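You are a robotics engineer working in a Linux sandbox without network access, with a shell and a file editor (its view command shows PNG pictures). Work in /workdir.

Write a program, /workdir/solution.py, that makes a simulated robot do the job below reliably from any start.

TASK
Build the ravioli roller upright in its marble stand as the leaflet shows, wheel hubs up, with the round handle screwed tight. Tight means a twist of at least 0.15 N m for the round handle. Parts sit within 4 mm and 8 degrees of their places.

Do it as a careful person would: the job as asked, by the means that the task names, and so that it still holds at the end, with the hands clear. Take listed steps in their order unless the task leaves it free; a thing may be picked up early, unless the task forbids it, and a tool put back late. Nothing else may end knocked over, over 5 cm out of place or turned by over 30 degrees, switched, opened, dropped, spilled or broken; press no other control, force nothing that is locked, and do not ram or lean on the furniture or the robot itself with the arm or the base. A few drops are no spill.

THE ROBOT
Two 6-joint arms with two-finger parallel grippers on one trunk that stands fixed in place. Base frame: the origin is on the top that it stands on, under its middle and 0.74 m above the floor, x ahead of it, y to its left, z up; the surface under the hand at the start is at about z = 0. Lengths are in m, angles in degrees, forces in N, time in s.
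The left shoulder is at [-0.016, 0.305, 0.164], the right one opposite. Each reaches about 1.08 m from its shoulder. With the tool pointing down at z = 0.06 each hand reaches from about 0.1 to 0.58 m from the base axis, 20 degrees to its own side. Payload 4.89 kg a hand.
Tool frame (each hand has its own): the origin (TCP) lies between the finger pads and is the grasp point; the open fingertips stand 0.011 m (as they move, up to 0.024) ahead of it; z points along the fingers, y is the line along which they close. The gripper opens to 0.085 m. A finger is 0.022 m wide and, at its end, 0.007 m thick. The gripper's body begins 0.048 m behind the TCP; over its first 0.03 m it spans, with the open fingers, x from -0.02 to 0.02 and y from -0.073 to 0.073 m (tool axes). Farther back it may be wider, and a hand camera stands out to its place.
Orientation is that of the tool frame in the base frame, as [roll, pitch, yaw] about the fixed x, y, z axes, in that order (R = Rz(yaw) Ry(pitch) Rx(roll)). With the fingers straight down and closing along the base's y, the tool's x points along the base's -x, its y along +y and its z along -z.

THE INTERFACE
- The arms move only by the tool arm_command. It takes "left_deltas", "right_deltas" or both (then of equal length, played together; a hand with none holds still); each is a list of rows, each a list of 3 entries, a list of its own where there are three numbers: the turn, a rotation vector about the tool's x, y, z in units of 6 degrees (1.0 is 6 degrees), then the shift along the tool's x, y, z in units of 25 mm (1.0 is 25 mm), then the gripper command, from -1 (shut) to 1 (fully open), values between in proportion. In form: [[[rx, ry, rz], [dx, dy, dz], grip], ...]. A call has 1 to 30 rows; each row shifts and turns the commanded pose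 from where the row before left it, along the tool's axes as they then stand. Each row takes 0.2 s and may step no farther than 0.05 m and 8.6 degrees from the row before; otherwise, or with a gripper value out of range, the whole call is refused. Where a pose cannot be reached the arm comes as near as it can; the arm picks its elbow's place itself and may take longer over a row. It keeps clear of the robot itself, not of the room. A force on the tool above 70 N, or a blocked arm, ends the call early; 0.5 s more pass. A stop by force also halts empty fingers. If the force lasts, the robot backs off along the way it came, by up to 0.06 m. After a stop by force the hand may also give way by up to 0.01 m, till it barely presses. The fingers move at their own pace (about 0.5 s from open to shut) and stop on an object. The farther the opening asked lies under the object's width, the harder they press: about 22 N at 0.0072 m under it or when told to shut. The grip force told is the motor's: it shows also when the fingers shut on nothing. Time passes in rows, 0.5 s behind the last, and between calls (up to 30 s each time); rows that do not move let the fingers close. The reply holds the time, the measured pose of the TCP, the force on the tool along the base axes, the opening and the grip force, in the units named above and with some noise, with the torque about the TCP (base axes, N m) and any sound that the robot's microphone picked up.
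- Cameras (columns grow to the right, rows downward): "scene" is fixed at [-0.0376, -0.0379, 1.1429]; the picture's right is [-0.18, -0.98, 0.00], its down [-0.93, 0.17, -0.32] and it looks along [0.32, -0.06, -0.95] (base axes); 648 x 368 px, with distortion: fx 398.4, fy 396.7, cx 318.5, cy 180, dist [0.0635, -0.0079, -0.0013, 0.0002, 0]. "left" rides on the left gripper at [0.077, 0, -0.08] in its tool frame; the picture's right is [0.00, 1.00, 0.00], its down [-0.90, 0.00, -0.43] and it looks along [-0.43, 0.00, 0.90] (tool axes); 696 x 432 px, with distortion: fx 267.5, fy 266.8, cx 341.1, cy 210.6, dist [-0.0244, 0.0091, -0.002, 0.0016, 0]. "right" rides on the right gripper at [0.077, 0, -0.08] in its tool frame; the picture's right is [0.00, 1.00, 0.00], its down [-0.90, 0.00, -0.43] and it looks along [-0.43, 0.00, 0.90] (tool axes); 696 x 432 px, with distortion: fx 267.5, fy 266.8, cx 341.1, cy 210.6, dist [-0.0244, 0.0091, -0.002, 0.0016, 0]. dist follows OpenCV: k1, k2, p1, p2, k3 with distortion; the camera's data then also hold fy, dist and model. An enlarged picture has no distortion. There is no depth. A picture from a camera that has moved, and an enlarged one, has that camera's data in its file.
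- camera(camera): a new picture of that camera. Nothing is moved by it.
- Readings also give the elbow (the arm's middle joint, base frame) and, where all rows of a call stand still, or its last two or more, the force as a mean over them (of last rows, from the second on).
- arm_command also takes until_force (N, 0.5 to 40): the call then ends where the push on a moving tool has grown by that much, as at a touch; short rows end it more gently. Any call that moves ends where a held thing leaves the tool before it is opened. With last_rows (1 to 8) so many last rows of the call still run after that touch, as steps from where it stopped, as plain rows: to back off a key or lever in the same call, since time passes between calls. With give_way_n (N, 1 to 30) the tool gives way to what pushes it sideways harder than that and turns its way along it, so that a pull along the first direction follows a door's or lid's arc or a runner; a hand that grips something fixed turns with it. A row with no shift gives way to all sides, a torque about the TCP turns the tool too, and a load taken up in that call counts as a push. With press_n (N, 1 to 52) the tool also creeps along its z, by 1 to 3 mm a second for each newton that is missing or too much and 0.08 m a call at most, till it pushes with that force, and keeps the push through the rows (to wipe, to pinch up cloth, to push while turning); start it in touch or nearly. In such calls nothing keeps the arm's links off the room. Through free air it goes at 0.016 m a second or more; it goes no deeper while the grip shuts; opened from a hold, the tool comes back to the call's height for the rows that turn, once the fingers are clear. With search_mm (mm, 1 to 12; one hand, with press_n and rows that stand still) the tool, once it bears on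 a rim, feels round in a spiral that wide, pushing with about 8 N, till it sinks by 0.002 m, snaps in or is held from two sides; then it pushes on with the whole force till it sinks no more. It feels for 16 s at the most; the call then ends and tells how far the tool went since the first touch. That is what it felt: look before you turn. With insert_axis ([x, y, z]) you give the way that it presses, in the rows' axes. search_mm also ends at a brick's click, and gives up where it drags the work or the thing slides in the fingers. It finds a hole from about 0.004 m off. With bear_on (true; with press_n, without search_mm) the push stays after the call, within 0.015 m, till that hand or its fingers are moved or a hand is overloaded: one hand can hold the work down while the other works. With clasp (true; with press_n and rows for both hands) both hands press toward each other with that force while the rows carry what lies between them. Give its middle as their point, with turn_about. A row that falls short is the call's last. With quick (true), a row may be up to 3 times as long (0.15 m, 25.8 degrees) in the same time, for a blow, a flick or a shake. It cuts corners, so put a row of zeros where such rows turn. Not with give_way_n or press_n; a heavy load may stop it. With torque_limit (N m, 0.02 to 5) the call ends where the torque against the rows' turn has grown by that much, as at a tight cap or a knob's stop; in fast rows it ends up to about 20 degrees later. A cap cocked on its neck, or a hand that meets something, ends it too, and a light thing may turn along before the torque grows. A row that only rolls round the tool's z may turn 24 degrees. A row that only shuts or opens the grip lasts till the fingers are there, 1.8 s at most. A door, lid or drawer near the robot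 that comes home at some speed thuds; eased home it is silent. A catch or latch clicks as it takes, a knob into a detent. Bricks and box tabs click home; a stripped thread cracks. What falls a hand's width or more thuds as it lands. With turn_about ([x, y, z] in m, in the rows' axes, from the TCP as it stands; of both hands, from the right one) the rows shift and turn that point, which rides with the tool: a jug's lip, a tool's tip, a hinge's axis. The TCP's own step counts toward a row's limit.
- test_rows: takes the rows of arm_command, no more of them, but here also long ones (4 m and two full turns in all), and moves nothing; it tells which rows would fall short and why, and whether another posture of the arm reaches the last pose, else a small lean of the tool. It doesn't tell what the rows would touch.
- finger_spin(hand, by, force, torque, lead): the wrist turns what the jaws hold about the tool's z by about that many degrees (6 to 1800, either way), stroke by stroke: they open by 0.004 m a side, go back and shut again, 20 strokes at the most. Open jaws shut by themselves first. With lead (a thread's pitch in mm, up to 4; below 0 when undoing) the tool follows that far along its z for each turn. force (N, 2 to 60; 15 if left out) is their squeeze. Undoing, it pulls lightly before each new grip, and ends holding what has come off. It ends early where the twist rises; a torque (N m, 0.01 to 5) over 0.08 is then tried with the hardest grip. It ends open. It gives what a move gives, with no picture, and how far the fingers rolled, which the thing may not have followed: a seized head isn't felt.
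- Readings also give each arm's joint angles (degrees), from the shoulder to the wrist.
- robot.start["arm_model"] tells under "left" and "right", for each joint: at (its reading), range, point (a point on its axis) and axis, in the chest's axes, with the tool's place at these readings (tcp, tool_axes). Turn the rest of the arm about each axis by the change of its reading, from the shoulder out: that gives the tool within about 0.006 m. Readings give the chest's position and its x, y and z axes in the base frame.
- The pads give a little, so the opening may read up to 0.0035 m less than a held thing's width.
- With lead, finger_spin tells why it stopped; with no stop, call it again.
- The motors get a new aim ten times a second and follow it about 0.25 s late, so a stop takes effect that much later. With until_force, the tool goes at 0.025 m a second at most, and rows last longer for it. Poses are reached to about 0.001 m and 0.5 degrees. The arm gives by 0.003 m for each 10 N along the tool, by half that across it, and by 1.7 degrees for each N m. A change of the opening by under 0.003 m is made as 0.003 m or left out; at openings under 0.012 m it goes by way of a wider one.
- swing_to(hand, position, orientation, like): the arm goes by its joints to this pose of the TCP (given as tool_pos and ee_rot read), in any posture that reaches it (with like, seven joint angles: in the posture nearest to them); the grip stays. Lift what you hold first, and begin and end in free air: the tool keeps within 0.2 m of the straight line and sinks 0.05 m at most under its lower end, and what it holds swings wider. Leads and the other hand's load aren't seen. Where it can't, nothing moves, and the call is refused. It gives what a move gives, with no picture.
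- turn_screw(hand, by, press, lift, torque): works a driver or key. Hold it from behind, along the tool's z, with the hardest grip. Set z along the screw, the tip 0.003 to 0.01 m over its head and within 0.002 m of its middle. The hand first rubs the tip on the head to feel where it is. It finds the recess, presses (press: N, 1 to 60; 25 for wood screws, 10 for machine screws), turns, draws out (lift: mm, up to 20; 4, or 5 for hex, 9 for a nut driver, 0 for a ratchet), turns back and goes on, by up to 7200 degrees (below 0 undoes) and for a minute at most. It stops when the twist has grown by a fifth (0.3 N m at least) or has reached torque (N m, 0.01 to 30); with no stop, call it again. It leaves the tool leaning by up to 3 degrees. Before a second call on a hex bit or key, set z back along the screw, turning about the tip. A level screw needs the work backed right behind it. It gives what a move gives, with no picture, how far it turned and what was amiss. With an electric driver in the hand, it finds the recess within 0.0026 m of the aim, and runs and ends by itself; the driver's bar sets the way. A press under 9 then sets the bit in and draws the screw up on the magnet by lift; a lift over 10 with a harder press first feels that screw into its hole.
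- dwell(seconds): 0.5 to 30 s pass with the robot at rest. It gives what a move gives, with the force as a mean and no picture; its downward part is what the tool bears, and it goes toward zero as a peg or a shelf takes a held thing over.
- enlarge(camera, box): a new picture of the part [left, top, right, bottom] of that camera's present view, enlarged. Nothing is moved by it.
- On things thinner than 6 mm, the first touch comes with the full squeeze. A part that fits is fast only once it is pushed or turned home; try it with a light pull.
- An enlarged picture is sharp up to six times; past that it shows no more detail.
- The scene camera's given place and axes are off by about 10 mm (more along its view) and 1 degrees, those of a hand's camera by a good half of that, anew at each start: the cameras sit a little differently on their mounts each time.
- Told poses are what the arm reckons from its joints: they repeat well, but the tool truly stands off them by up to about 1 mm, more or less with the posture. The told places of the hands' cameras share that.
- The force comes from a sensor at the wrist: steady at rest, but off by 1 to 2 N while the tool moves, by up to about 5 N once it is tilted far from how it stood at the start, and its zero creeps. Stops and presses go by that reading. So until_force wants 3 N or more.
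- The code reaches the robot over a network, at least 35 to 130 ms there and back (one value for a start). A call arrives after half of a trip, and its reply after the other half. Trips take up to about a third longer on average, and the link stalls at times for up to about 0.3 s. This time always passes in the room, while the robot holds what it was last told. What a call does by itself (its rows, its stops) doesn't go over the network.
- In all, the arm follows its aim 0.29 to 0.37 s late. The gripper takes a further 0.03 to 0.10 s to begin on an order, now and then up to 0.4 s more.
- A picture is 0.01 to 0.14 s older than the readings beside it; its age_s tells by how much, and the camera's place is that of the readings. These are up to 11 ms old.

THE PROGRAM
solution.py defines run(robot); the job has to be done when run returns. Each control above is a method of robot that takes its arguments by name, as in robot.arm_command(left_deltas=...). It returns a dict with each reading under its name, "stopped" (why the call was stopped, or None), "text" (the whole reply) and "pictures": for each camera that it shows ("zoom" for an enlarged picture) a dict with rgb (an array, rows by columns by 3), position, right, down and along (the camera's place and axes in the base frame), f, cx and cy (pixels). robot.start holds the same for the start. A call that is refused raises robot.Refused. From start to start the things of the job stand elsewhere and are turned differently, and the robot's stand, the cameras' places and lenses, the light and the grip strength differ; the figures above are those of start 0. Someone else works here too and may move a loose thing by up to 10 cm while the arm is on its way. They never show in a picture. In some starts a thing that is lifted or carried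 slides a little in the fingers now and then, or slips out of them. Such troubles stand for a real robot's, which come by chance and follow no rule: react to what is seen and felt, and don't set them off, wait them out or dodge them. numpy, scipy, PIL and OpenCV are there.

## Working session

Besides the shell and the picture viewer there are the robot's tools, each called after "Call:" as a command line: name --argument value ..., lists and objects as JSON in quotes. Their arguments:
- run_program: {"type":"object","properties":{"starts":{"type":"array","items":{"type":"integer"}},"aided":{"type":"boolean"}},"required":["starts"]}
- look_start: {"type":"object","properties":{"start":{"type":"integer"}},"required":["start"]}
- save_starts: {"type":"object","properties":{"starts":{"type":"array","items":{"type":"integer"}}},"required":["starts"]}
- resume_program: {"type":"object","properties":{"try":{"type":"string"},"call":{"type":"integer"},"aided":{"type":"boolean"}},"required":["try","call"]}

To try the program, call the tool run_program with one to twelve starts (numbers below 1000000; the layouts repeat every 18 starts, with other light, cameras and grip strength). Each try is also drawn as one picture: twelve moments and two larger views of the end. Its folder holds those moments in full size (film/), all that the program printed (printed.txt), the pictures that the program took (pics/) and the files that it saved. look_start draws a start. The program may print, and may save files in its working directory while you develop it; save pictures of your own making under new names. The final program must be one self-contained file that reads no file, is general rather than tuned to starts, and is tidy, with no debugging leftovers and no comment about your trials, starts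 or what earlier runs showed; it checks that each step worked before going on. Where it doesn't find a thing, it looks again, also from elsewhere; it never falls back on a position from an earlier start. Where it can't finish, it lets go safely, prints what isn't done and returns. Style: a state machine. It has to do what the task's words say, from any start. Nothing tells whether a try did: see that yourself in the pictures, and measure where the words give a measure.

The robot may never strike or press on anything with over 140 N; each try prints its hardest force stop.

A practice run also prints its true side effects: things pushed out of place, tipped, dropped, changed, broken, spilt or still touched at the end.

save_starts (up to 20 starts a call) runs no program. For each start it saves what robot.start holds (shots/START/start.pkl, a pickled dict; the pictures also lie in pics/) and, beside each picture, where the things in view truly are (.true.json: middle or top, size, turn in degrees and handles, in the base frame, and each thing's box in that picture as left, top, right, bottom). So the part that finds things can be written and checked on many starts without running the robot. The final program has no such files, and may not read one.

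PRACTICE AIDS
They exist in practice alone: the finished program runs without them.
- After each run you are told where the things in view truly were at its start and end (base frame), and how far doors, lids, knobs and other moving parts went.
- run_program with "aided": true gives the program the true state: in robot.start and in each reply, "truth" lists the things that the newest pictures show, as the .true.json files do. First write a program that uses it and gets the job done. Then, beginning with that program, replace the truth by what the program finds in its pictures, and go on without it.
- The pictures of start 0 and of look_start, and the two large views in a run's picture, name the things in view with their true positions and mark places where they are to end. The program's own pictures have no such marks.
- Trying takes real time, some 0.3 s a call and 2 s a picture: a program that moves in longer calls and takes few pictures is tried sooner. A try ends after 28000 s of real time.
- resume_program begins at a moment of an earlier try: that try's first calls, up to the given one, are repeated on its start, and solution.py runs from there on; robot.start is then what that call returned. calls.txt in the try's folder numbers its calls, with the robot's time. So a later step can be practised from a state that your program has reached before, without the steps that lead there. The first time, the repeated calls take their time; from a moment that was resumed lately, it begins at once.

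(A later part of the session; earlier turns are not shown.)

```bash
cd /workdir && cat src/40_grasp.py src/50_find.py
```

```text
# ---------------------------------------------------------------- choosing grips

Grip = namedtuple("Grip", "lean in_hand width")     # in_hand: the part's pose in the tool frame
Pick = namedtuple("Pick", "arm part grip tool way_in joints cost")
Place = namedtuple("Place", "target way_out joints cost")

FINGER_PLAY = 0.012
APPROACH = 0.06
HOVER = 0.025
AZIMUTHS = np.arange(0, 360, 10)


def make_grip(lean, x, back, height, width):
    """The part's axis, at that height, crosses the pads at x and so far back from their tips."""
    R = tool_axes(0, lean).T
    return Grip(lean, Pose(np.array([x, 0, fingertip(width) - back]) - height * R[:, 2], R), width)


def standing_grip(lean, corner, width):
    """From above, down to the corner's height: the more the hand leans, the nearer to that corner."""
    x = -0.0095 * np.clip(lean / 45, -1, 1)
    return make_grip(lean, x, 0, corner + (0.011 - abs(x)) * abs(np.sin(np.radians(lean))), width)


def lying_grip(lean, height, width, depth):
    """Across a lying part, with the fingertips reaching that deep under its axis."""
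    slant = np.radians(abs(lean) - 90)
    return make_grip(lean, 0, (depth - 0.011 * abs(np.sin(slant))) / np.cos(slant), height, width)


def is_lying(part):
    return abs(part.pose.z[2]) < 0.6


def grips_for(part, standing_leans, lying_leans):
    width = part.shape.width
    if part.kind == "axle":
        return [lying_grip(lean, height, across, 0.008) for height, across in ((0.057, width), (0.097, 2 * ROD_RADIUS))
                for lean in lying_leans]
    if is_lying(part) and part.kind != "wheel":
        height = 0.040 if part.kind == "handle" else part.shape.height / 2
        return [lying_grip(lean, height, width, depth) for depth in (0.009, 0.005) for lean in lying_leans]
    corners = {"wheel": (0.005,), "short": (0.0028, 0.006), "long": (0.006, 0.016), "handle": (0.040,)}[part.kind]
    return [standing_grip(lean, corner, width) for corner in corners for lean in standing_leans]


def building_grips(part):
    """Grips with which a part can be put in its place: the rod has to pass in front of the hand's camera."""
    if part.kind == "handle":
        return grips_for(part, (0,), ())
    return grips_for(part, (53, 59), (62, 72, 82) if part.kind == "axle" else (53, 59))


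def righting_grips(part):
    """Grips with which a part can be stood upright on the board."""
    return [] if part.kind == "axle" else grips_for(part, (20, 0, 30, 40, -20, -35), (50, 60, 40, -45))


def shifting_grips(part):
    """Grips with which a lying part can be laid elsewhere."""
    return grips_for(part, (), (90, -90, 75, 105, -75, -105, 120, -120))


def lying_poses(pose, rolls):
    return [Pose(pose.p, axes_along(pose.z)).spun(side + roll) for side in (180, 0) for roll in rolls]


def like_poses(part):
    """All the poses in which the part would lie just as it does."""
    poses = [part.pose]
    if part.kind in ("long", "short"):
        poses.append(part.pose @ Pose([0, 0, part.shape.height], about(EYE[0], 180)))
    if is_lying(part):
        rolls = (0,) if part.kind == "axle" else (0, -12, 12, -25, 25, -38, 38)
        return [like for pose in poses for like in lying_poses(pose, rolls)]
    upright = max(poses, key=lambda pose: pose.z[2])
    return [Pose(upright.p, axes_along(upright.z)).spun(azimuth) for azimuth in AZIMUTHS]


def posture_cost(joints):
    """Prefers postures that are far from the joints' limits."""
    spare = np.minimum(joints - JOINT_LOW, JOINT_HIGH - joints)
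    return (np.clip(1 - spare / 35, 0, 1) ** 2).sum(-1) + np.abs(joints[..., 5]) / 400


def free_strokes(arm, strokes, grip, solids):
    """Of lists of tool poses, the free ones: number, joints, and the room that is left above the floors."""
    spheres = hand_spheres(grip.width + FINGER_PLAY)
    joints = inverse(arm.hand, [pose for stroke in strokes for pose in stroke]).reshape(len(strokes), -1, 6)
    numbers = np.nonzero(np.nan_to_num(np.abs(np.diff(joints, axis=1)), nan=360).max((1, 2)) < 45)[0]
    rooms = np.zeros(len(strokes))
    for subset, poses in ((arm.scene.floors, slice(1)), (solids, slice(1)), (solids, slice(None))):
        if len(numbers):
            kept = [solid for solid in subset if subset is not solids or solid not in arm.scene.floors]
            room = clearance(arm.hand, joints[numbers, poses].reshape(-1, 6), spheres, kept)
            rooms[numbers] = room.reshape(len(numbers), -1).min(1)
            numbers = numbers[rooms[numbers] > 0.5 * MM]
    return [(number, joints[number], rooms[number]) for number in numbers]


def find_picks(arms, part, grips, without=()):
    """The ways to take a part where it is, the best first."""
    picks = []
    for arm, (rank, grip) in itertools.product(arms, enumerate(grips)):
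        tools = [pose @ grip.in_hand.inverse() for pose in like_poses(part)]
        options = [(tool, way) for tool in tools for way in (UP, unit(0.4 * UP - tool.z)) if tool.z[2] < -0.2]
        strokes = [[tool.shifted(way * APPROACH * t) for t in (0, 0.15, 0.4, 0.7, 1)] for tool, way in options]
        for k, joints, room in free_strokes(arm, strokes, grip, arm.obstacles((part, *without))) if options else ():
            tool, way = options[k]
            cost = (posture_cost(joints).max() + 4 * max(1 - room / 0.015, 0) ** 2 + 0.3 * rank
                    + 4 * abs(tool.R[2, 1]) + (1 - way[2]) + np.linalg.norm(tool.p - arm_base(arm.hand))
                    + 2 * sum(gap < 0.015 and angle < 25 for gap, angle in map(tool.gap, arm.failed_grasps)))
            picks.append(Pick(arm, part, grip, tool, way, joints[-1], cost))
    return sorted(picks, key=lambda pick: pick.cost)


def find_places(arm, part, grip, targets, rise):
    """The ways to bring a part straight down to one of these poses and to get clear, the best first."""
    tools = [target @ grip.in_hand.inverse() for target in targets]
    ways = [unit(0.3 * UP - tool.z) * APPROACH for tool in tools]
    strokes = [[tool.shifted(UP * rise * t) for t in (0, 0.25, 0.5, 0.75, 1)] for tool in tools]
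    strokes = [stroke[:1] + [tool.shifted(way * t) for t in (0.3, 1, 0.5)] + stroke[1:]
               for stroke, tool, way in zip(strokes, tools, ways)]
    places = [Place(targets[k], ways[k], joints[-1], posture_cost(joints).max() + 3 * max(1 - room / 0.02, 0) ** 2
                    + joint_distance(joints[-1], arm.joints) / 200)
              for k, joints, room in free_strokes(arm, strokes, grip, arm.obstacles((part,)))]
    return sorted(places, key=lambda place: place.cost)


def building_places(arm, part, grip):
    seat = arm.scene.seat()
    if part.kind == "axle":
        return find_places(arm, part, grip, [seat.spun(side) for side in (0, 90, 180, 270)],
                           STAND_TOP + HOVER - SOCKET_FLOOR)
    return find_places(arm, part, grip, [seat.spun(azimuth) for azimuth in AZIMUTHS], TIP_HEIGHT + HOVER - seat.p[2])


def building_pick(arms, part):
    """The best pick after which the part can be put in its place, or None."""
    return next((pick for pick in distinct(find_picks(arms, part, building_grips(part)))
                 if building_places(pick.arm, part, pick.grip)), None)


def distinct(picks):
    """The best pick for each arm and grip."""
    best = {}
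    for pick in picks:
        best.setdefault((pick.arm, id(pick.grip)), pick)
    return list(best.values())


def free_spots(scene, part):
    """Points on the board that are far from other things and from each other, the best first."""
    flat = grid(0.31, 0.02)
    points = scene.board.apply(flat[(np.abs(flat[:, :2]) < BOARD_HALF - 0.04).all(1)] + UP * BOARD_TOP)
    others = scene.things([part]) + scene.clutter + scene.zones()
    room = np.min([solid.distance(points + UP * 0.005) for solid in others], 0)
    merit = np.minimum(room, 0.09) - 0.1 * np.abs(points[:, 0] - 0.33) - 0.05 * np.abs(np.abs(points[:, 1]) - 0.15)
    spots = []
    for k in np.argsort(-merit):
        if room[k] > 0.04 and all(np.linalg.norm(points[k] - spot) > 0.05 for spot in spots):
            spots.append(points[k])
    return spots[:8]


def resting_places(arm, part, grip, lying):
    """Ways to set the part down on free spots, spot by spot."""
    for spot in free_spots(arm.scene, part):
        if lying:
            middle = spot + UP * part.shape.width / 2
            ways = [about(UP, azimuth) @ EYE[0] for azimuth in AZIMUTHS[::3]]
            feet = [Pose(middle - way * part.shape.height / 2, axes_along(way)) for way in ways]
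            targets = [lying_poses(foot, (0,))[int(grip.lean < 0)] for foot in feet]
            others = arm.scene.things([part]) + arm.scene.clutter + arm.scene.zones()
            load = part.spheres()[:, :3]
            targets = [target for target in targets if (arm.scene.support(target.apply(load)) == BOARD_TOP).all()
                       and min(solid.distance(target.apply(load)).min() for solid in others) > 0.025]
        else:
            targets = [Pose(spot).spun(azimuth) for azimuth in AZIMUTHS[::2]]
        if targets:
            yield from find_places(arm, part, grip, targets, 0.045)[:None if lying else 1]


def staging_plan(arms, part):
    """A pick and a place after which the part is easier to take, or None."""
    def then_easy(target, lying):
        moved = Part(part.kind, target)
        grips = building_grips(moved) + (righting_grips(moved)[:1] if lying else [])
        return any(pick.cost < 3 for pick in find_picks(arms, moved, grips[:2], [part]))

    for grips, lying in ((righting_grips(part), False), (shifting_grips(part), True)):
        for pick in distinct(find_picks(arms, part, grips))[:5]:
            for place in resting_places(pick.arm, part, pick.grip, lying):
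                if then_easy(place.target, lying):
                    return pick, place
    return None


# ---------------------------------------------------------------- finding the board and the stand

FLAT = (10, 10, 0.01, 0.01, 0.01, 10)       # leeway of a thing that can only slide and spin on its support


def looking_down(point, height, azimuth, lean=25.5):
    """The tool pose that has the camera at this height straight over a point."""
    R = tool_axes(azimuth, lean)
    return Pose(np.array([point[0], point[1], height]) - R @ CAMERA_MOUNT.p, R)


def locate_board(view):
    """The board is the largest bluish patch."""
    warmth = cv2.medianBlur(view.colours[0], 5)
    light = view.balanced(2).mean(2)
    level = view.on_level(np.stack(np.meshgrid(*map(np.arange, view.size // 4)), -1) * 4, BOARD_TOP)
    blue = ((warmth < -0.16) & (light > 0.15) & (light < 0.75))[::4, ::4][:len(level), :level.shape[1]]
    blue &= view.shows(level.reshape(-1, 3)).reshape(blue.shape)
    count, labels, stats, _ = cv2.connectedComponentsWithStats(cv2.erode(blue.astype(np.uint8), None))
    if count < 2:
        return None
    patch = level[labels == 1 + stats[1:, cv2.CC_STAT_AREA].argmax()]
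    middle, (length, width), degrees = cv2.minAreaRect(patch[:, :2].astype(np.float32))
    degrees = (degrees + (90 if length > width else 0) + 90) % 180 - 90
    poses = [Pose([*middle, 0], about(UP, degrees + extra)) for extra in range(-6, 7, 2)]
    board = search([view], BOARD_FIGURE, poses, grid(0.08, 0.005), 0.004)[0]
    board = refine([view], BOARD_FIGURE, board, board.p, FLAT, 0.012)
    return board if edge_score([view], BOARD_FIGURE, board) > 0.45 else None


def locate_stand(view, board):
    shifts = grid(0.31, 0.004)
    shifts = shifts[(np.abs(shifts[:, :2]) < BOARD_HALF - 0.02).all(1)] @ board.R.T
    fits = search([view], STAND_FIGURE, [board.spun(degrees) for degrees in range(0, 90, 5)], shifts, 0.003)
    stand = refine([view], STAND_FIGURE, fits[0], fits[0].p, FLAT, 0.008)
    return stand if edge_score([view], STAND_FIGURE, stand) > 0.45 else None


# ---------------------------------------------------------------- calibrating a camera

def calibration_postures(arm):
    """Six postures that see the marble from all the sides that the arm can reach."""
    postures = []
    for lean, height in ((50, 0.25), (15, 0.28)):
        poses = []
        for number, azimuth in enumerate(AZIMUTHS):
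            aside = about(UP, azimuth) @ ([0, 0, 0] if lean > 30 else [-0.03, 0.07 * (-1) ** (number // 2), 0])
            poses.append(looking_down(arm.scene.stand.p + aside, height, azimuth, lean))
        joints = inverse(arm.hand, poses)
        joints = joints[clearance(arm.hand, joints, arm.spheres(), arm.obstacles()) > 0.015]
        if len(joints) >= 3:
            joints = joints[np.argsort(joints[:, 5] * (1 if postures else -1))]
            postures += list(joints[[len(joints) // 8, len(joints) // 2, -1 - len(joints) // 8]])
    return postures


def marble_marks(view, stand):
    """Marks in the marble's pattern: their places, their rays in the camera's axes and their descriptions."""
    step, half = 0.0003, 205
    cells = np.stack(np.meshgrid(*[np.arange(-half, half + 1)] * 2), -1) * step
    points = stand.apply(np.dstack([cells, np.full(cells.shape[:2], STAND_TOP)]))
    light = np.log(view.sample(view.balanced(1.0).mean(2), points))
    pattern = np.clip(128 + 300 * (light - cv2.GaussianBlur(light, (0, 0), 20)), 0, 255).astype(np.uint8)
    usable = view.shows(points.reshape(-1, 3)).reshape(light.shape) & (np.abs(cells).max(2) > 0.018)
    keys, descriptions = cv2.SIFT_create(600).detectAndCompute(
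        pattern, cv2.erode(usable.astype(np.uint8), None, iterations=12))
    places = stand.apply(np.array([[*(np.array(key.pt) - half) * step, STAND_TOP] for key in keys]).reshape(-1, 3))
    return places, view.camera.local(places), descriptions


def fit_mount(views, stand, mount):
    """The camera's place on the hand that makes the marble's marks agree in all views, or None."""
    marks = [marble_marks(view, stand) for view in views]
    pairs = []
    for (a, first), (b, second) in itertools.combinations(zip(views, marks), 2):
        if len(first[0]) and len(second[0]):
            matches = cv2.BFMatcher(crossCheck=True).match(first[2], second[2])
            i, j = np.array([(match.queryIdx, match.trainIdx) for match in matches]).T
            near = np.linalg.norm(first[0][i] - second[0][j], axis=1) < 0.03
            if near.sum() >= 12:
                pairs.append(((a.tool, first[1][i[near]]), (b.tool, second[1][j[near]])))
    if len(pairs) < 5:
        return None

    def mounted(change):
        return mount @ Pose(change[:3] * 0.005, turn(change[3:6] * 0.012))

    def misfits(change):
        for pair in pairs:
            places = []
            for tool, rays in pair:
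                camera = tool @ mounted(change)
                rays = rays @ camera.R.T
                places.append(camera.p + rays * (STAND_TOP + change[6] * 0.0005 - camera.p[2]) / rays[:, 2:])
            yield (places[0] - places[1])[:, :2] / MM

    change = np.zeros(7)
    for tolerance in (3.0, 1.5, 0.6):
        weights = [1 / (1 + (np.linalg.norm(gaps - np.median(gaps, 0), axis=1) / tolerance) ** 2) / len(gaps) ** 0.5
                   for gaps in misfits(change)]
        change = least_squares(lambda x: np.concatenate(
            [x] + [(gaps * weight[:, None]).ravel() * 4 for gaps, weight in zip(misfits(x), weights)]), change).x
    left = [np.median(np.linalg.norm(gaps, axis=1)) for gaps in misfits(change)]
    return mounted(change) if max(left) < 2.5 else None


# ---------------------------------------------------------------- finding the parts

def resting_axes(kind):
    """The ways in which a part may be turned where it lies."""
    def tipped(tilt, step, span=360):
        return [about(UP, azimuth) @ about(EYE[1], tilt) for azimuth in range(0, span, step)]

    if kind == "wheel":
        return [EYE] + tipped(21, 45)
    if kind == "axle":
        return tipped(90, 5)
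    if kind == "handle":
        return [EYE] + tipped(90, 12)
    return [EYE] + tipped(90, 15, 180)


def rested(part, eye, scene):
    """The part levelled if it is nearly so, and slid along the line of sight till it touches its support."""
    axis, middle = part.pose.z, part.middle
    levels = ((UP, 5 if part.kind == "wheel" else 25), (unit(axis * [1, 1, 0] + 1e-9), 2 if part.kind == "axle" else 5))
    level = next((way for way, play in levels if angle_between(axis, way) < play), None)
    R = part.pose.R if level is None else axes_along(level)
    pose = Pose(middle - R[:, 2] * np.linalg.norm(middle - part.pose.p), R)
    points = pose.apply(FIGURES[part.kind].bulk)
    lowest = points[points[:, 2].argmin()]
    rise = scene.support(lowest if level is None else middle) - lowest[2] + (part.kind == "wheel") * RIM_HEIGHT
    return Part(part.kind, pose.shifted((eye - middle) / (eye - middle)[2] * rise)), level is not None


def fit_part(view, part, scene):
    figure = FIGURES[part.kind]
    for reach in (0.005, 0.003, 0.0015):
        if reach < 0.005:
            part, level = rested(part, view.camera.p, scene)
        free = reach > 0.002 or not level
        leeway = (10, 10, 2, 8, 8, 10) if free else FLAT
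        part = Part(part.kind, refine([view], figure, part.pose, part.middle, leeway, reach))
    return part


def likeness(view, part, others=False):
    """How well the picture agrees with a part in edges, outline and colour, up to about 2."""
    warmth, hue = view.colours
    pixel = view.pixel_size(part.middle)
    warm = np.clip((warmth - np.clip(np.percentile(warmth[::4, ::4], 70), -0.12, 0.15) - 0.08) / 0.14, 0, 1)
    closed = cv2.morphologyEx(warm, cv2.MORPH_CLOSE, None, iterations=int(0.003 / pixel) + 1)
    bulk = part.pose.apply(FIGURES[part.kind].bulk)
    inside = view.cover(bulk)
    around = view.cover(bulk, 0.003 / pixel) & ~inside & ~np.asarray(others)
    rows, columns = (index[::7] for index in np.nonzero(inside))
    if len(rows) < 10:
        return 0.0
    shown = view.shows(view.on_level(np.column_stack([columns, rows]), bulk[:, 2].max()))
    inside = rows[shown], columns[shown]
    if (warm[inside] > 0.5).sum() < 10 or shown.mean() < 0.4:
        return 0.0
    off_hue = abs(np.median(hue[inside][warm[inside] > 0.5]) - part.shape.hue)
    return (edge_score([view], FIGURES[part.kind], part.pose) + closed[inside].mean()
            - warm[around].sum() / (around.sum() + 1) - 3 * max(off_hue - 0.06, 0))


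def explained(view, parts, grown):
    mask = np.zeros(view.rgb.shape[:2], bool)
    for part in parts:
        if view.camera.local(part.middle)[2] > 0.03:
            mask |= view.cover(part.pose.apply(FIGURES[part.kind].bulk), grown / view.pixel_size(part.middle) + 2)
    return mask


def identify(view, point, scene, others):
    """The part that shows where the point does, or None."""
    eye, fits = view.camera.p, []
    for kind in SHAPES:
        guesses = []
        for R in resting_axes(kind):
            centred = Pose(point - R @ Part(kind, Pose()).middle, R)
            guesses.append(rested(Part(kind, centred), eye, scene)[0].pose)
        reach = 0.012 if kind in ("long", "short") else 0.027
        for pose in search([view], FIGURES[kind], guesses, grid(reach, 0.0015), 0.001)[:3]:
            fits.append(fit_part(view, Part(kind, pose), scene))
    mask = explained(view, others, MM)
    scores = [likeness(view, part, mask) * (part.solids()[0].distance(point) < 0.02) for part in fits]
    return fits[np.argmax(scores)] if max(scores) > 1.2 else None


def warm_spots(view, scene):
    """Radius and place of each warm patch that no known thing accounts for, the largest first."""
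    warmth, hue = view.colours
    shade = cv2.medianBlur(np.clip(warmth * 128 + 128, 0, 255).astype(np.uint8), 61) / 128 - 1
    warm = (warmth > np.clip(shade + 0.22, 0.16, 0.4)) & (hue > 0.3)
    warm = cv2.morphologyEx(warm.astype(np.uint8), cv2.MORPH_CLOSE, None, iterations=2)
    contours, _ = cv2.findContours(warm, cv2.RETR_EXTERNAL, cv2.CHAIN_APPROX_SIMPLE)
    warm = cv2.fillPoly(warm, contours, 1) & ~explained(view, scene.loose + scene.built, 0.003)
    depth = cv2.distanceTransform(warm.astype(np.uint8), cv2.DIST_L2, 5)
    count, labels = cv2.connectedComponents(warm.astype(np.uint8))
    spots = []
    for label in range(1, count):
        rows, columns = np.nonzero(labels == label)
        deep = depth[rows, columns]
        core = np.column_stack([columns, rows])[deep > 0.7 * deep.max()]
        pixel = core[np.linalg.norm(core - core.mean(0), axis=1).argmin()]
        point = view.on_level(pixel, 0.01 + scene.support(view.on_level(pixel, 0.02)))
        radius = deep.max() * view.pixel_size(point)
        known = scene.zones() + (scene.clutter if radius < 0.0065 else [])
        clear = min(solid.distance(point) for solid in known) > 0
        if 0.0025 < radius < 0.05 and clear and np.hypot(*point[:2]) < 0.8 and view.shows(point[None] + UP * 0.003)[0]:
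            spots.append((radius, point))
    return sorted(spots, key=lambda spot: -spot[0])


def is_gone(view, part):
    """Whether the picture plainly shows nothing where the part was."""
    bulk = part.pose.apply(FIGURES[part.kind].bulk)
    if not view.shows(bulk + UP * 0.003).all():
        return False
    return np.percentile(view.colours[0][view.cover(bulk)], 65) < 0.12


def note(scene, part):
    """Enters a part in the place of whatever was thought to be there."""
    scene.loose = [old for old in scene.loose if np.linalg.norm(old.middle - part.middle) > 0.016] + [part]
    scene.clutter = [solid for solid in scene.clutter if part.solids()[0].distance(solid.pose.p) > 0.004]


def scan(arm, centre=None):
    """Brings the scene up to date with what the camera sees, everywhere or near a point."""
    scene = arm.scene
    view = arm.look(without=scene.loose)
    scene.loose = [part for part in scene.loose if not is_gone(view, part)]
    tried = []
    while True:
        spots = [(radius, point) for radius, point in warm_spots(view, scene)
                 if (centre is None or np.linalg.norm(point - centre) < 0.13)
                 and all(np.linalg.norm(point - old) > 0.01 for old in tried)]
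        if not spots or len(tried) > 25:
            return view
        radius, point = spots[0]
        tried.append(point)
        close = arm.look(point, 0.06, without=scene.loose)
        part = identify(close, point, scene, scene.loose + scene.built)
        if part is not None:
            note(scene, part)
        elif np.percentile(close.sample(close.colours[0], (point + grid(0.005, MM))[None]), 80) > 0.3:
            scene.clutter.append(Solid(Pose(point - UP * 0.01), (radius + 0.004, radius + 0.012)))


# ---------------------------------------------------------------- measuring before a part is put in place

def measure_held(arm):
    """Finds out how the part sits between the fingers."""
    part, tool = arm.held, arm.pose
    figure = FIGURES[part.kind]
    pose = tool @ arm.in_hand
    pads = tool.apply([0, 0, fingertip(arm.opening)])
    view = arm.look(Part(part.kind, pose).middle, 0.045 if part.kind in ("axle", "handle") else 0.034, [part])
    best = None
    for reach, tilts in ((0.003, (0,)), (0.012, range(-24, 25, 6))):
        poses = [Pose(pads, turning) @ pose.shifted(-pads) for turning in (about(tool.R[:, 1], t) for t in tilts)]
        for guess in search([view], figure, poses, grid(reach, 0.0006, tool.R.T[::2]), 0.0005)[:3]:
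            fit = refine([view], figure, guess, pads, (3, 0.5, 3, 1, 5, 0.7), 0.0015, tool.R)
            score = edge_score([view], figure, fit)
            if best is None or score > best[0] + 0.02:
                best = score, fit
        if best[0] > 0.6:
            break
    if best[0] < 0.35:
        raise Setback(f"the {part.shape.name} can't be made out between the fingers")
    arm.in_hand = tool.inverse() @ best[1]


def find_tip(arm):
    """Where the tip of the rod is."""
    guess = Pose(arm.scene.stand.p + UP * TIP_HEIGHT)
    view = arm.look(guess.p, 0.016, arm.scene.built)
    tip = search([view], TIP_FIGURE, [guess], grid(0.01, 0.0002), 0.00015)[0]
    tip = refine([view], TIP_FIGURE, tip, tip.p, (2, 2, 0.01, 0.01, 0.01, 0.01), 0.0006)
    return tip.p if edge_score([view], TIP_FIGURE, tip) > 0.35 else None


def refit(views, figure, pose, reach):
    """A flat thing's pose, found anew near where it was, or None."""
    pose = search(views, figure, [pose.spun(degrees) for degrees in (0, -2, 2)], grid(reach, reach / 10), reach / 12)[0]
    pose = refine(views, figure, pose, pose.p, FLAT, reach / 4)
    return pose if edge_score(views, figure, pose) > 0.4 else None
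```

```bash
cd /workdir && cat src/80_job.py exp/dev.py
```

```text
# ---------------------------------------------------------------- the job

class State(Enum):
    RAISE_HANDS = auto()
    FIND_STAND = auto()
    CALIBRATE = auto()
    SURVEY = auto()
    CHOOSE = auto()
    TAKE = auto()
    SET_DOWN = auto()
    PLANT_AXLE = auto()
    THREAD = auto()
    START_HANDLE = auto()
    TIGHTEN = auto()
    INSPECT = auto()
    RECOVER = auto()
    GIVE_UP = auto()
    END = auto()


# Where the cameras look down from: hand, x, y, height, azimuth.
STATIONS = [("left", 0.42, 0.12, 0.5, 180), ("right", 0.42, -0.16, 0.5, 180), ("right", 0.22, 0.1, 0.5, 180),
            ("left", 0.22, -0.1, 0.5, 180), ("left", 0.3, 0.25, 0.42, 120), ("right", 0.3, -0.25, 0.42, 240),
            ("right", 0.46, -0.45, 0.5, 180), ("left", 0.46, 0.45, 0.5, 180), ("left", 0.1, 0.15, 0.4, 215),
            ("right", 0.1, -0.15, 0.4, 145)]
SIDESTEPS = [np.zeros(3)] + [about(UP, azimuth) @ [radius, 0, 0] for radius, azimuths in (
    (0.0012, range(0, 360, 90)), (0.0024, range(30, 390, 60))) for azimuth in azimuths]
MOST_SETBACKS = 10          # for one part
MOST_STATES = 60            # for one part
TIGHTENING_TORQUE = 0.3


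class Job:
    """Each state is the method of its name. It returns the next state, or raises Setback."""

    def __init__(self, robot):
        self.scene = Scene()
        readings = dict(robot.start)
        self.arms = [Arm(robot, hand, self.scene, readings) for hand in HANDS]
        self.arms[0].other, self.arms[1].other = self.arms[::-1]
        self.arm = self.arms[0]     # the one at work
        self.pick = None            # how the present part is taken
        self.place = None           # where it is to be set down, if not on the roller
        self.setbacks = 0
        self.states = 0
        self.tight = False

    def run(self):
        state = State.RAISE_HANDS
        while state is not State.END:
            self.states += 1
            try:
                state = getattr(self, state.name.lower())()
            except (Setback, self.arm.robot.Refused) as setback:
                print(f"{state.name}: {setback}")
                self.setbacks += 1
                state = State.RECOVER
            if state is not State.END and (self.setbacks > MOST_SETBACKS or self.states > MOST_STATES):
                state = State.GIVE_UP

    def missing(self):
        return Counter(LEAFLET[len(self.scene.built):]) - Counter(part.kind for part in self.scene.loose)

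    def stations(self):
        """Brings a camera to one station after the other, beginning elsewhere after each setback."""
        start = self.setbacks % 4
        for hand, x, y, height, azimuth in STATIONS[start:] + STATIONS[:start]:
            arm = self.arms[HANDS.index(hand)]
            joints = inverse(hand, [looking_down((x, y), height, azimuth)])[0]
            if clearance(hand, joints, hand_spheres(FULL_OPENING), arm.obstacles())[0] > 0.005:
                arm.travel(joints)
                arm.grip(0 if arm.held else FULL_OPENING)
                yield arm

    def raise_hands(self):
        for arm in self.arms:
            raised = Pose([*arm.pose.p[:2], max(arm.pose.p[2], 0.40)], arm.pose.R)
            arm.straight(raised, 0.04)
            arm.straight(raised.shifted(-EYE[0] * max(raised.p[0] - 0.48, 0)), 0.04)
        return State.FIND_STAND

    def find_stand(self):
        for arm in self.stations():
            view = arm.look(without=[self.scene.stand, *self.scene.built])
            arm.white = view.white = white_of(view.rgb)
            board = locate_board(view)
            stand = board and locate_stand(view, board)
            if stand:
                self.scene.set_board(board)
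                self.scene.set_stand(stand)
                return self.next_state()
        raise Setback("the stand is not to be seen")

    def calibrate(self):
        scene = self.scene
        arm = next(arm for arm in self.arms if not arm.calibrated)
        views = []
        for joints in calibration_postures(arm):
            arm.travel(joints)
            arm.rest()
            views.append(arm.look(scene.stand.p + UP * STAND_TOP, 0.085, [scene.stand]))
        mount = fit_mount(views, scene.stand, arm.mount)
        for view in views:
            view.camera = view.tool @ (mount or arm.mount)
        stand = mount and refit(views, STAND_FIGURE, scene.stand, 0.02)
        if not stand:
            self.setbacks += 1
            return State.FIND_STAND
        arm.mount, arm.calibrated = mount, True
        scene.set_stand(stand)
        return self.next_state()

    def survey(self):
        scene = self.scene
        for count, arm in enumerate(self.stations(), 1):
            view = arm.look(without=[scene.stand, *scene.built])
            arm.white = view.white = white_of(view.rgb)
            if not scene.surveyed:
                scene.set_board(refit([view], BOARD_FIGURE, scene.board, 0.025) or scene.board)
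            if edge_score([view], STAND_FIGURE, scene.stand) < 0.3:
                scene.set_stand(locate_stand(view, scene.board) or scene.stand)
            scan(arm)
            if not self.missing() and (scene.surveyed or count >= 2):
                break
        scene.surveyed = True
        if all(part.kind != LEAFLET[len(scene.built)] for part in scene.loose):
            raise Setback(f"no {SHAPES[LEAFLET[len(scene.built)]].name} is to be seen")
        return State.CHOOSE

    def choose(self):
        """Plans to build a part in, else to stage it, else to clear a neighbour out of its way."""
        parts = [part for part in self.scene.loose if part.kind == LEAFLET[len(self.scene.built)]]
        if not parts:
            return State.SURVEY
        picks = [pick for pick in (building_pick(self.arms, part) for part in parts) if pick]
        if picks:
            self.pick, self.place = min(picks, key=lambda pick: pick.cost), None
            return State.TAKE
        gaps = {other: min(np.linalg.norm(other.middle - part.middle) for part in parts) for other in self.scene.loose}
        for part in sorted((other for other in gaps if gaps[other] < 0.12), key=gaps.get):
            plan = staging_plan(self.arms, part)
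            if plan:
                self.pick, self.place = plan
                return State.TAKE
        for part in parts:
            self.scene.loose.remove(part)
        raise Setback(f"the {parts[0].shape.name} can't be taken where it is")

    def take(self):
        scene, pick = self.scene, self.pick
        arm = self.arm = pick.arm
        arm.failed_grasps.append(pick.tool)
        arm.grip(pick.grip.width + FINGER_PLAY)
        arm.travel(pick.joints)
        arm.rest()
        scene.loose.remove(pick.part)
        middle = pick.part.middle
        part = identify(arm.look(middle, 0.05), middle, scene, scene.loose + scene.built)
        if part:
            note(scene, part)
        scan(arm, middle)
        again = find_picks([arm], part, [pick.grip]) if part in scene.loose and part.kind == pick.part.kind else []
        again = [new for new in again if new.tool.gap(pick.tool)[0] < 0.012 and new.tool.gap(pick.tool)[1] < 12
                 and new.way_in @ pick.way_in > 0.97]
        if not again:
            if part:
                arm.failed_grasps.pop()
            return State.CHOOSE
        self.pick = pick = min(again, key=lambda new: new.cost)

        above = pick.tool.shifted(pick.way_in * APPROACH)
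        arm.straight(above)
        arm.settle(pick.tool.shifted(pick.way_in * 0.03))
        arm.feel(pick.tool)
        if arm.pose.gap(pick.tool)[0] < 0.002:
            arm.settle(pick.tool)
            arm.grip(0)
        if not arm.has_hold(pick.grip.width):
            arm.grip(pick.grip.width + FINGER_PLAY)
            arm.straight(above)
            raise Setback(f"the fingers did not close on the {part.shape.name}")
        arm.failed_grasps.pop()
        arm.held, arm.in_hand = part, pick.grip.in_hand
        scene.loose.remove(part)
        arm.straight(above, 0.012)
        return self.next_state()

    def held_grip(self):
        return self.pick.grip._replace(in_hand=self.arm.in_hand)

    def let_go(self, place):
        arm = self.arm
        arm.held.pose = place.target
        arm.grip(self.pick.grip.width + FINGER_PLAY)
        arm.held = None
        arm.straight(arm.pose.shifted(place.way_out), 0.015)

    def count_built(self, part):
        self.scene.built.append(part)
        self.setbacks = self.states = 0
        for arm in self.arms:
            arm.failed_grasps.clear()

    def set_down(self):
        arm, part, place = self.arm, self.arm.held, self.place
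        arm.travel(place.joints)
        arm.rest()
        measure_held(arm)
        tool = place.target @ arm.in_hand.inverse()
        arm.settle(tool.shifted(UP * 0.02))
        arm.feel(tool.shifted(-UP * 0.004), 4, 0.003)
        if arm.pose.p[2] > tool.p[2] + 0.004:
            self.scene.clutter.append(Solid(Pose(place.target.p), (0.02, 0.015)))
            arm.straight(tool.shifted(UP * 0.045))
            self.place = self.any_resting_place()
            raise Setback(f"something lies where the {part.shape.name} was to be set down")
        self.scene.loose.append(part)
        self.let_go(place)
        return State.CHOOSE

    def any_resting_place(self):
        arm = self.arm
        lying = arm.held.kind == "axle" or abs(self.pick.grip.lean) > 62
        return next(resting_places(arm, arm.held, self.held_grip(), lying), None)

    def hover(self, sight):
        """Brings the held part over its place and measures it. sight: the camera's ray to the place."""
        arm, part = self.arm, self.arm.held
        places = building_places(arm, part, self.held_grip())
        if not places:
            self.place = self.any_resting_place()
            raise Setback(f"the {part.shape.name} can't be put in its place as it is held")
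        place = places[min(self.setbacks * 2, len(places) - 1) if len(places) > 4 else 0]
        above = tool_pose(arm.hand, place.joints)
        eye, ray = (above @ arm.mount).p, above.R @ about(EYE[1], -sight) @ UP
        goal = place.target.p * [1, 1, 0] + UP * (STAND_TOP if part.kind == "axle" else TIP_HEIGHT)
        aside = inverse(arm.hand, [above.shifted(goal - eye - ray * (goal - eye)[2] / ray[2])])[0]
        arm.travel(aside if clearance(arm.hand, aside, arm.spheres(), arm.obstacles())[0] > 0.002 else place.joints)
        arm.rest()
        measure_held(arm)
        return place

    def feel_in(self, mouth, depth):
        """Lowers the held part's foot through a mouth till it is so deep in it, trying a little aside if need be."""
        arm = self.arm
        tool = mouth @ arm.in_hand.inverse()
        arm.straight(tool.shifted(UP * HOVER))
        for aside in SIDESTEPS:
            arm.settle(tool.shifted(aside + UP * 0.004))
            arm.feel(tool.shifted(aside - UP * (depth + 0.005)), 5, 0.003)
            if not arm.has_hold(self.pick.grip.width):
                break
            if arm.pose.p[2] < tool.p[2] - depth:
                return tool.shifted(aside)
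        arm.straight(tool.shifted(UP * HOVER))
        raise Setback(f"the {arm.held.shape.name} did not go in")

    def slide_down(self, tool, height):
        """Carries a part that has gone in down to the height of its seat, easing it past what it catches on."""
        arm = self.arm
        seated = tool.shifted(UP * (height - (tool @ arm.in_hand).p[2]))
        for _ in range(8):
            arm.feel(seated.shifted(-UP * 0.005), 6, 0.007)
            left = arm.pose.p[2] - seated.p[2]
            if left < 0.003 or not arm.has_hold(self.pick.grip.width):
                return
            arm.command([seated.shifted(about(UP, 60 * k) @ [MM * (k < 7), 0, left - 0.0004 * k]) for k in range(1, 8)])
        raise Setback(f"the {arm.held.shape.name} is stuck above its seat")

    def plant_axle(self):
        arm, scene, axle = self.arm, self.scene, self.arm.held
        place = self.hover(52)
        top = scene.stand.p + UP * STAND_TOP
        views = [arm.look(top, radius, [scene.stand]) for radius in (0.1, 0.025)]
        stand = refit(views, STAND_FIGURE, scene.stand, 0.01)
        if not stand:
            return State.FIND_STAND
        target = stand @ scene.stand.inverse() @ place.target
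        scene.set_stand(stand)
        tool = self.feel_in(target.shifted(UP * (STAND_TOP - SOCKET_FLOOR)), 0.005)
        self.slide_down(tool, SOCKET_FLOOR)
        self.count_built(axle)
        self.let_go(place._replace(target=target))
        return State.CHOOSE

    def thread(self):
        arm, part = self.arm, self.arm.held
        place = self.hover(56)
        tip = find_tip(arm)
        if tip is None:
            return State.FIND_STAND
        tool = self.feel_in(Pose(tip, place.target.R), 0.004)
        self.slide_down(tool, place.target.p[2])
        self.count_built(part)
        self.let_go(place)
        return State.CHOOSE

    def start_handle(self):
        arm = self.arm
        self.place = self.hover(10)
        tip = find_tip(arm)
        if tip is None:
            self.place = None
            return State.FIND_STAND
        self.feel_in(Pose(tip, self.place.target.R), 0.003)
        return State.TIGHTEN

    def tighten(self):
        arm, handle = self.arm, self.arm.held
        rolled = 0
        while rolled < 3000 and not self.tight:
            reply = arm.call("finger_spin", hand=arm.hand, by=1440, force=25, torque=TIGHTENING_TORQUE,
                             lead=THREAD_PITCH_MM)
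            rolled += max(reply["fingers rolled"], 100)
            self.tight = "torque" in (reply["stopped"] or "")
            print(rolled, reply["stopped"])
        self.count_built(handle)
        self.let_go(self.place)
        return State.INSPECT

    def inspect(self):
        for arm in self.arms:
            arm.park()
        return State.END

    def recover(self):
        arm = self.arm
        if arm.held and not arm.has_hold(self.pick.grip.width):
            arm.held = None
            arm.grip(self.pick.grip.width + FINGER_PLAY)
        return self.next_state()

    def next_state(self):
        if self.scene.stand is None:
            return State.FIND_STAND
        if not all(arm.calibrated for arm in self.arms):
            return State.CALIBRATE
        if self.arm.held is None:
            return State.SURVEY if self.missing() else State.CHOOSE
        if self.place:
            return State.SET_DOWN
        return {"axle": State.PLANT_AXLE, "handle": State.START_HANDLE}.get(self.arm.held.kind, State.THREAD)

    def give_up(self):
        print("Not done:", ", ".join(SHAPES[kind].name for kind in LEAFLET[len(self.scene.built):]))
        return State.END


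def run(robot):
    Job(robot).run()


# ======== development helpers
import pickle, time, os, copyreg, sys
KIND={s.name:k for k,s in SHAPES.items()}
def _view_state(self):
    d={k:v for k,v in self.__dict__.items() if k not in ('smoothed','colours','rgb')}; d['png']=cv2.imencode('.png',self.rgb)[1]; return d
def _view_set(self,d):
    self.__dict__.update(d); self.rgb=cv2.imdecode(d['png'],1); self.smoothed={}
View.__getstate__=_view_state; View.__setstate__=_view_set
def plain(x):
    if isinstance(x,(Pose,Part,Solid,Scene)): return ('@',type(x).__name__,plain(x.__dict__))
    if isinstance(x,View): return ('@','View',plain(_view_state(x)))
    if isinstance(x,Shape): return ('@','Shape',x.name)
    if isinstance(x,dict): return {k:plain(v) for k,v in x.items()}
    if isinstance(x,(list,tuple)): return [plain(v) for v in x]
    return x
def unplain(x):
    if isinstance(x,tuple):
        if x[1]=='Shape': return SHAPES[KIND[x[2]]]
        o=object.__new__(globals()[x[1]]); d=unplain(x[2])
        if x[1]=='View': _view_set(o,d)
        else: o.__dict__.update(d)
        return o
    if isinstance(x,dict): return {k:unplain(v) for k,v in x.items()}
    if isinstance(x,list): return [unplain(v) for v in x]
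    return x
TRUTH=[]; NLOG=[0]
def recorded(name):
    f=globals()[name]
    def g(*a):
        before=plain(a); t=time.process_time(); r=f(*a); NLOG[0]+=1; os.makedirs('rec',exist_ok=True)
        pickle.dump(dict(args=before,result=plain(r),truth=list(TRUTH),cpu=time.process_time()-t),open(f'rec/{NLOG[0]:03d}_{name}.pkl','wb')); return r
    globals()[name]=g
def replay(fn):
    d=pickle.load(open(fn,'rb')); return unplain(d['args']),unplain(d['result']),d['truth']
def tap(robot):
    f=robot.enlarge
    def g(**k):
        r=f(**k); TRUTH[:]=r.get('truth') or []; return r
    robot.enlarge=g
def true_of(part,T=None):
    T=[t for t in (TRUTH if T is None else T) if t['name'] in KIND]
    c=part.pose.apply([0,0,part.shape.height/2])
    if not T: return 'no truth'
    t=min(T,key=lambda t:np.linalg.norm(np.array(t['centre'])-c)); tilt=angle_between(part.pose.z,UP)
    return '%s%s err %s tilt %.0f/%s'%(part.kind,'' if KIND[t['name']]==part.kind else ' WRONG '+t['name'],((c-t['centre'])/MM).round(1).tolist(),tilt,t['tilt'])
def draw(view,items,crop=None):
    im=np.ascontiguousarray(np.clip(view.rgb[:,:,::-1]*(170/view.white.max()),0,255).astype(np.uint8))
    for fig,pose in items:
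        for u,v in view.project(visible_edges(view,fig,pose)[0]): cv2.circle(im,(int(u*16),int(v*16)),16,(0,255,0),-1,cv2.LINE_AA,4)
    return im
def montage(ims,cols,scale,labels=None,out='/workdir/v/a.png'):
    h=max(i.shape[0] for i in ims); w=max(i.shape[1] for i in ims); W,H=int(w*scale),int(h*scale)
    M=np.zeros((H*-(-len(ims)//cols),W*cols,3),np.uint8)
    for k,i in enumerate(ims):
        i=cv2.resize(i,None,fx=scale,fy=scale,interpolation=cv2.INTER_AREA)[:H,:W].copy()
        if labels: cv2.putText(i,str(labels[k]),(2,11),0,.38,(0,255,255),1,cv2.LINE_AA)
        M[k//cols*H:k//cols*H+i.shape[0],k%cols*W:k%cols*W+i.shape[1]]=i
    cv2.imwrite(out,M)
def make(robot):
    sc=Scene(); rd=dict(robot.start); A={h:Arm(robot,h,sc,rd) for h in HANDS}
    A['left'].other,A['right'].other=A['right'],A['left']
    return sc,A
def begin(A):
    for a in A.values():
        p=a.pose; a.straight(Pose([p.p[0],p.p[1],.40],p.R),.04); a.straight(Pose([min(p.p[0],.48),p.p[1],.40],p.R),.04)
```

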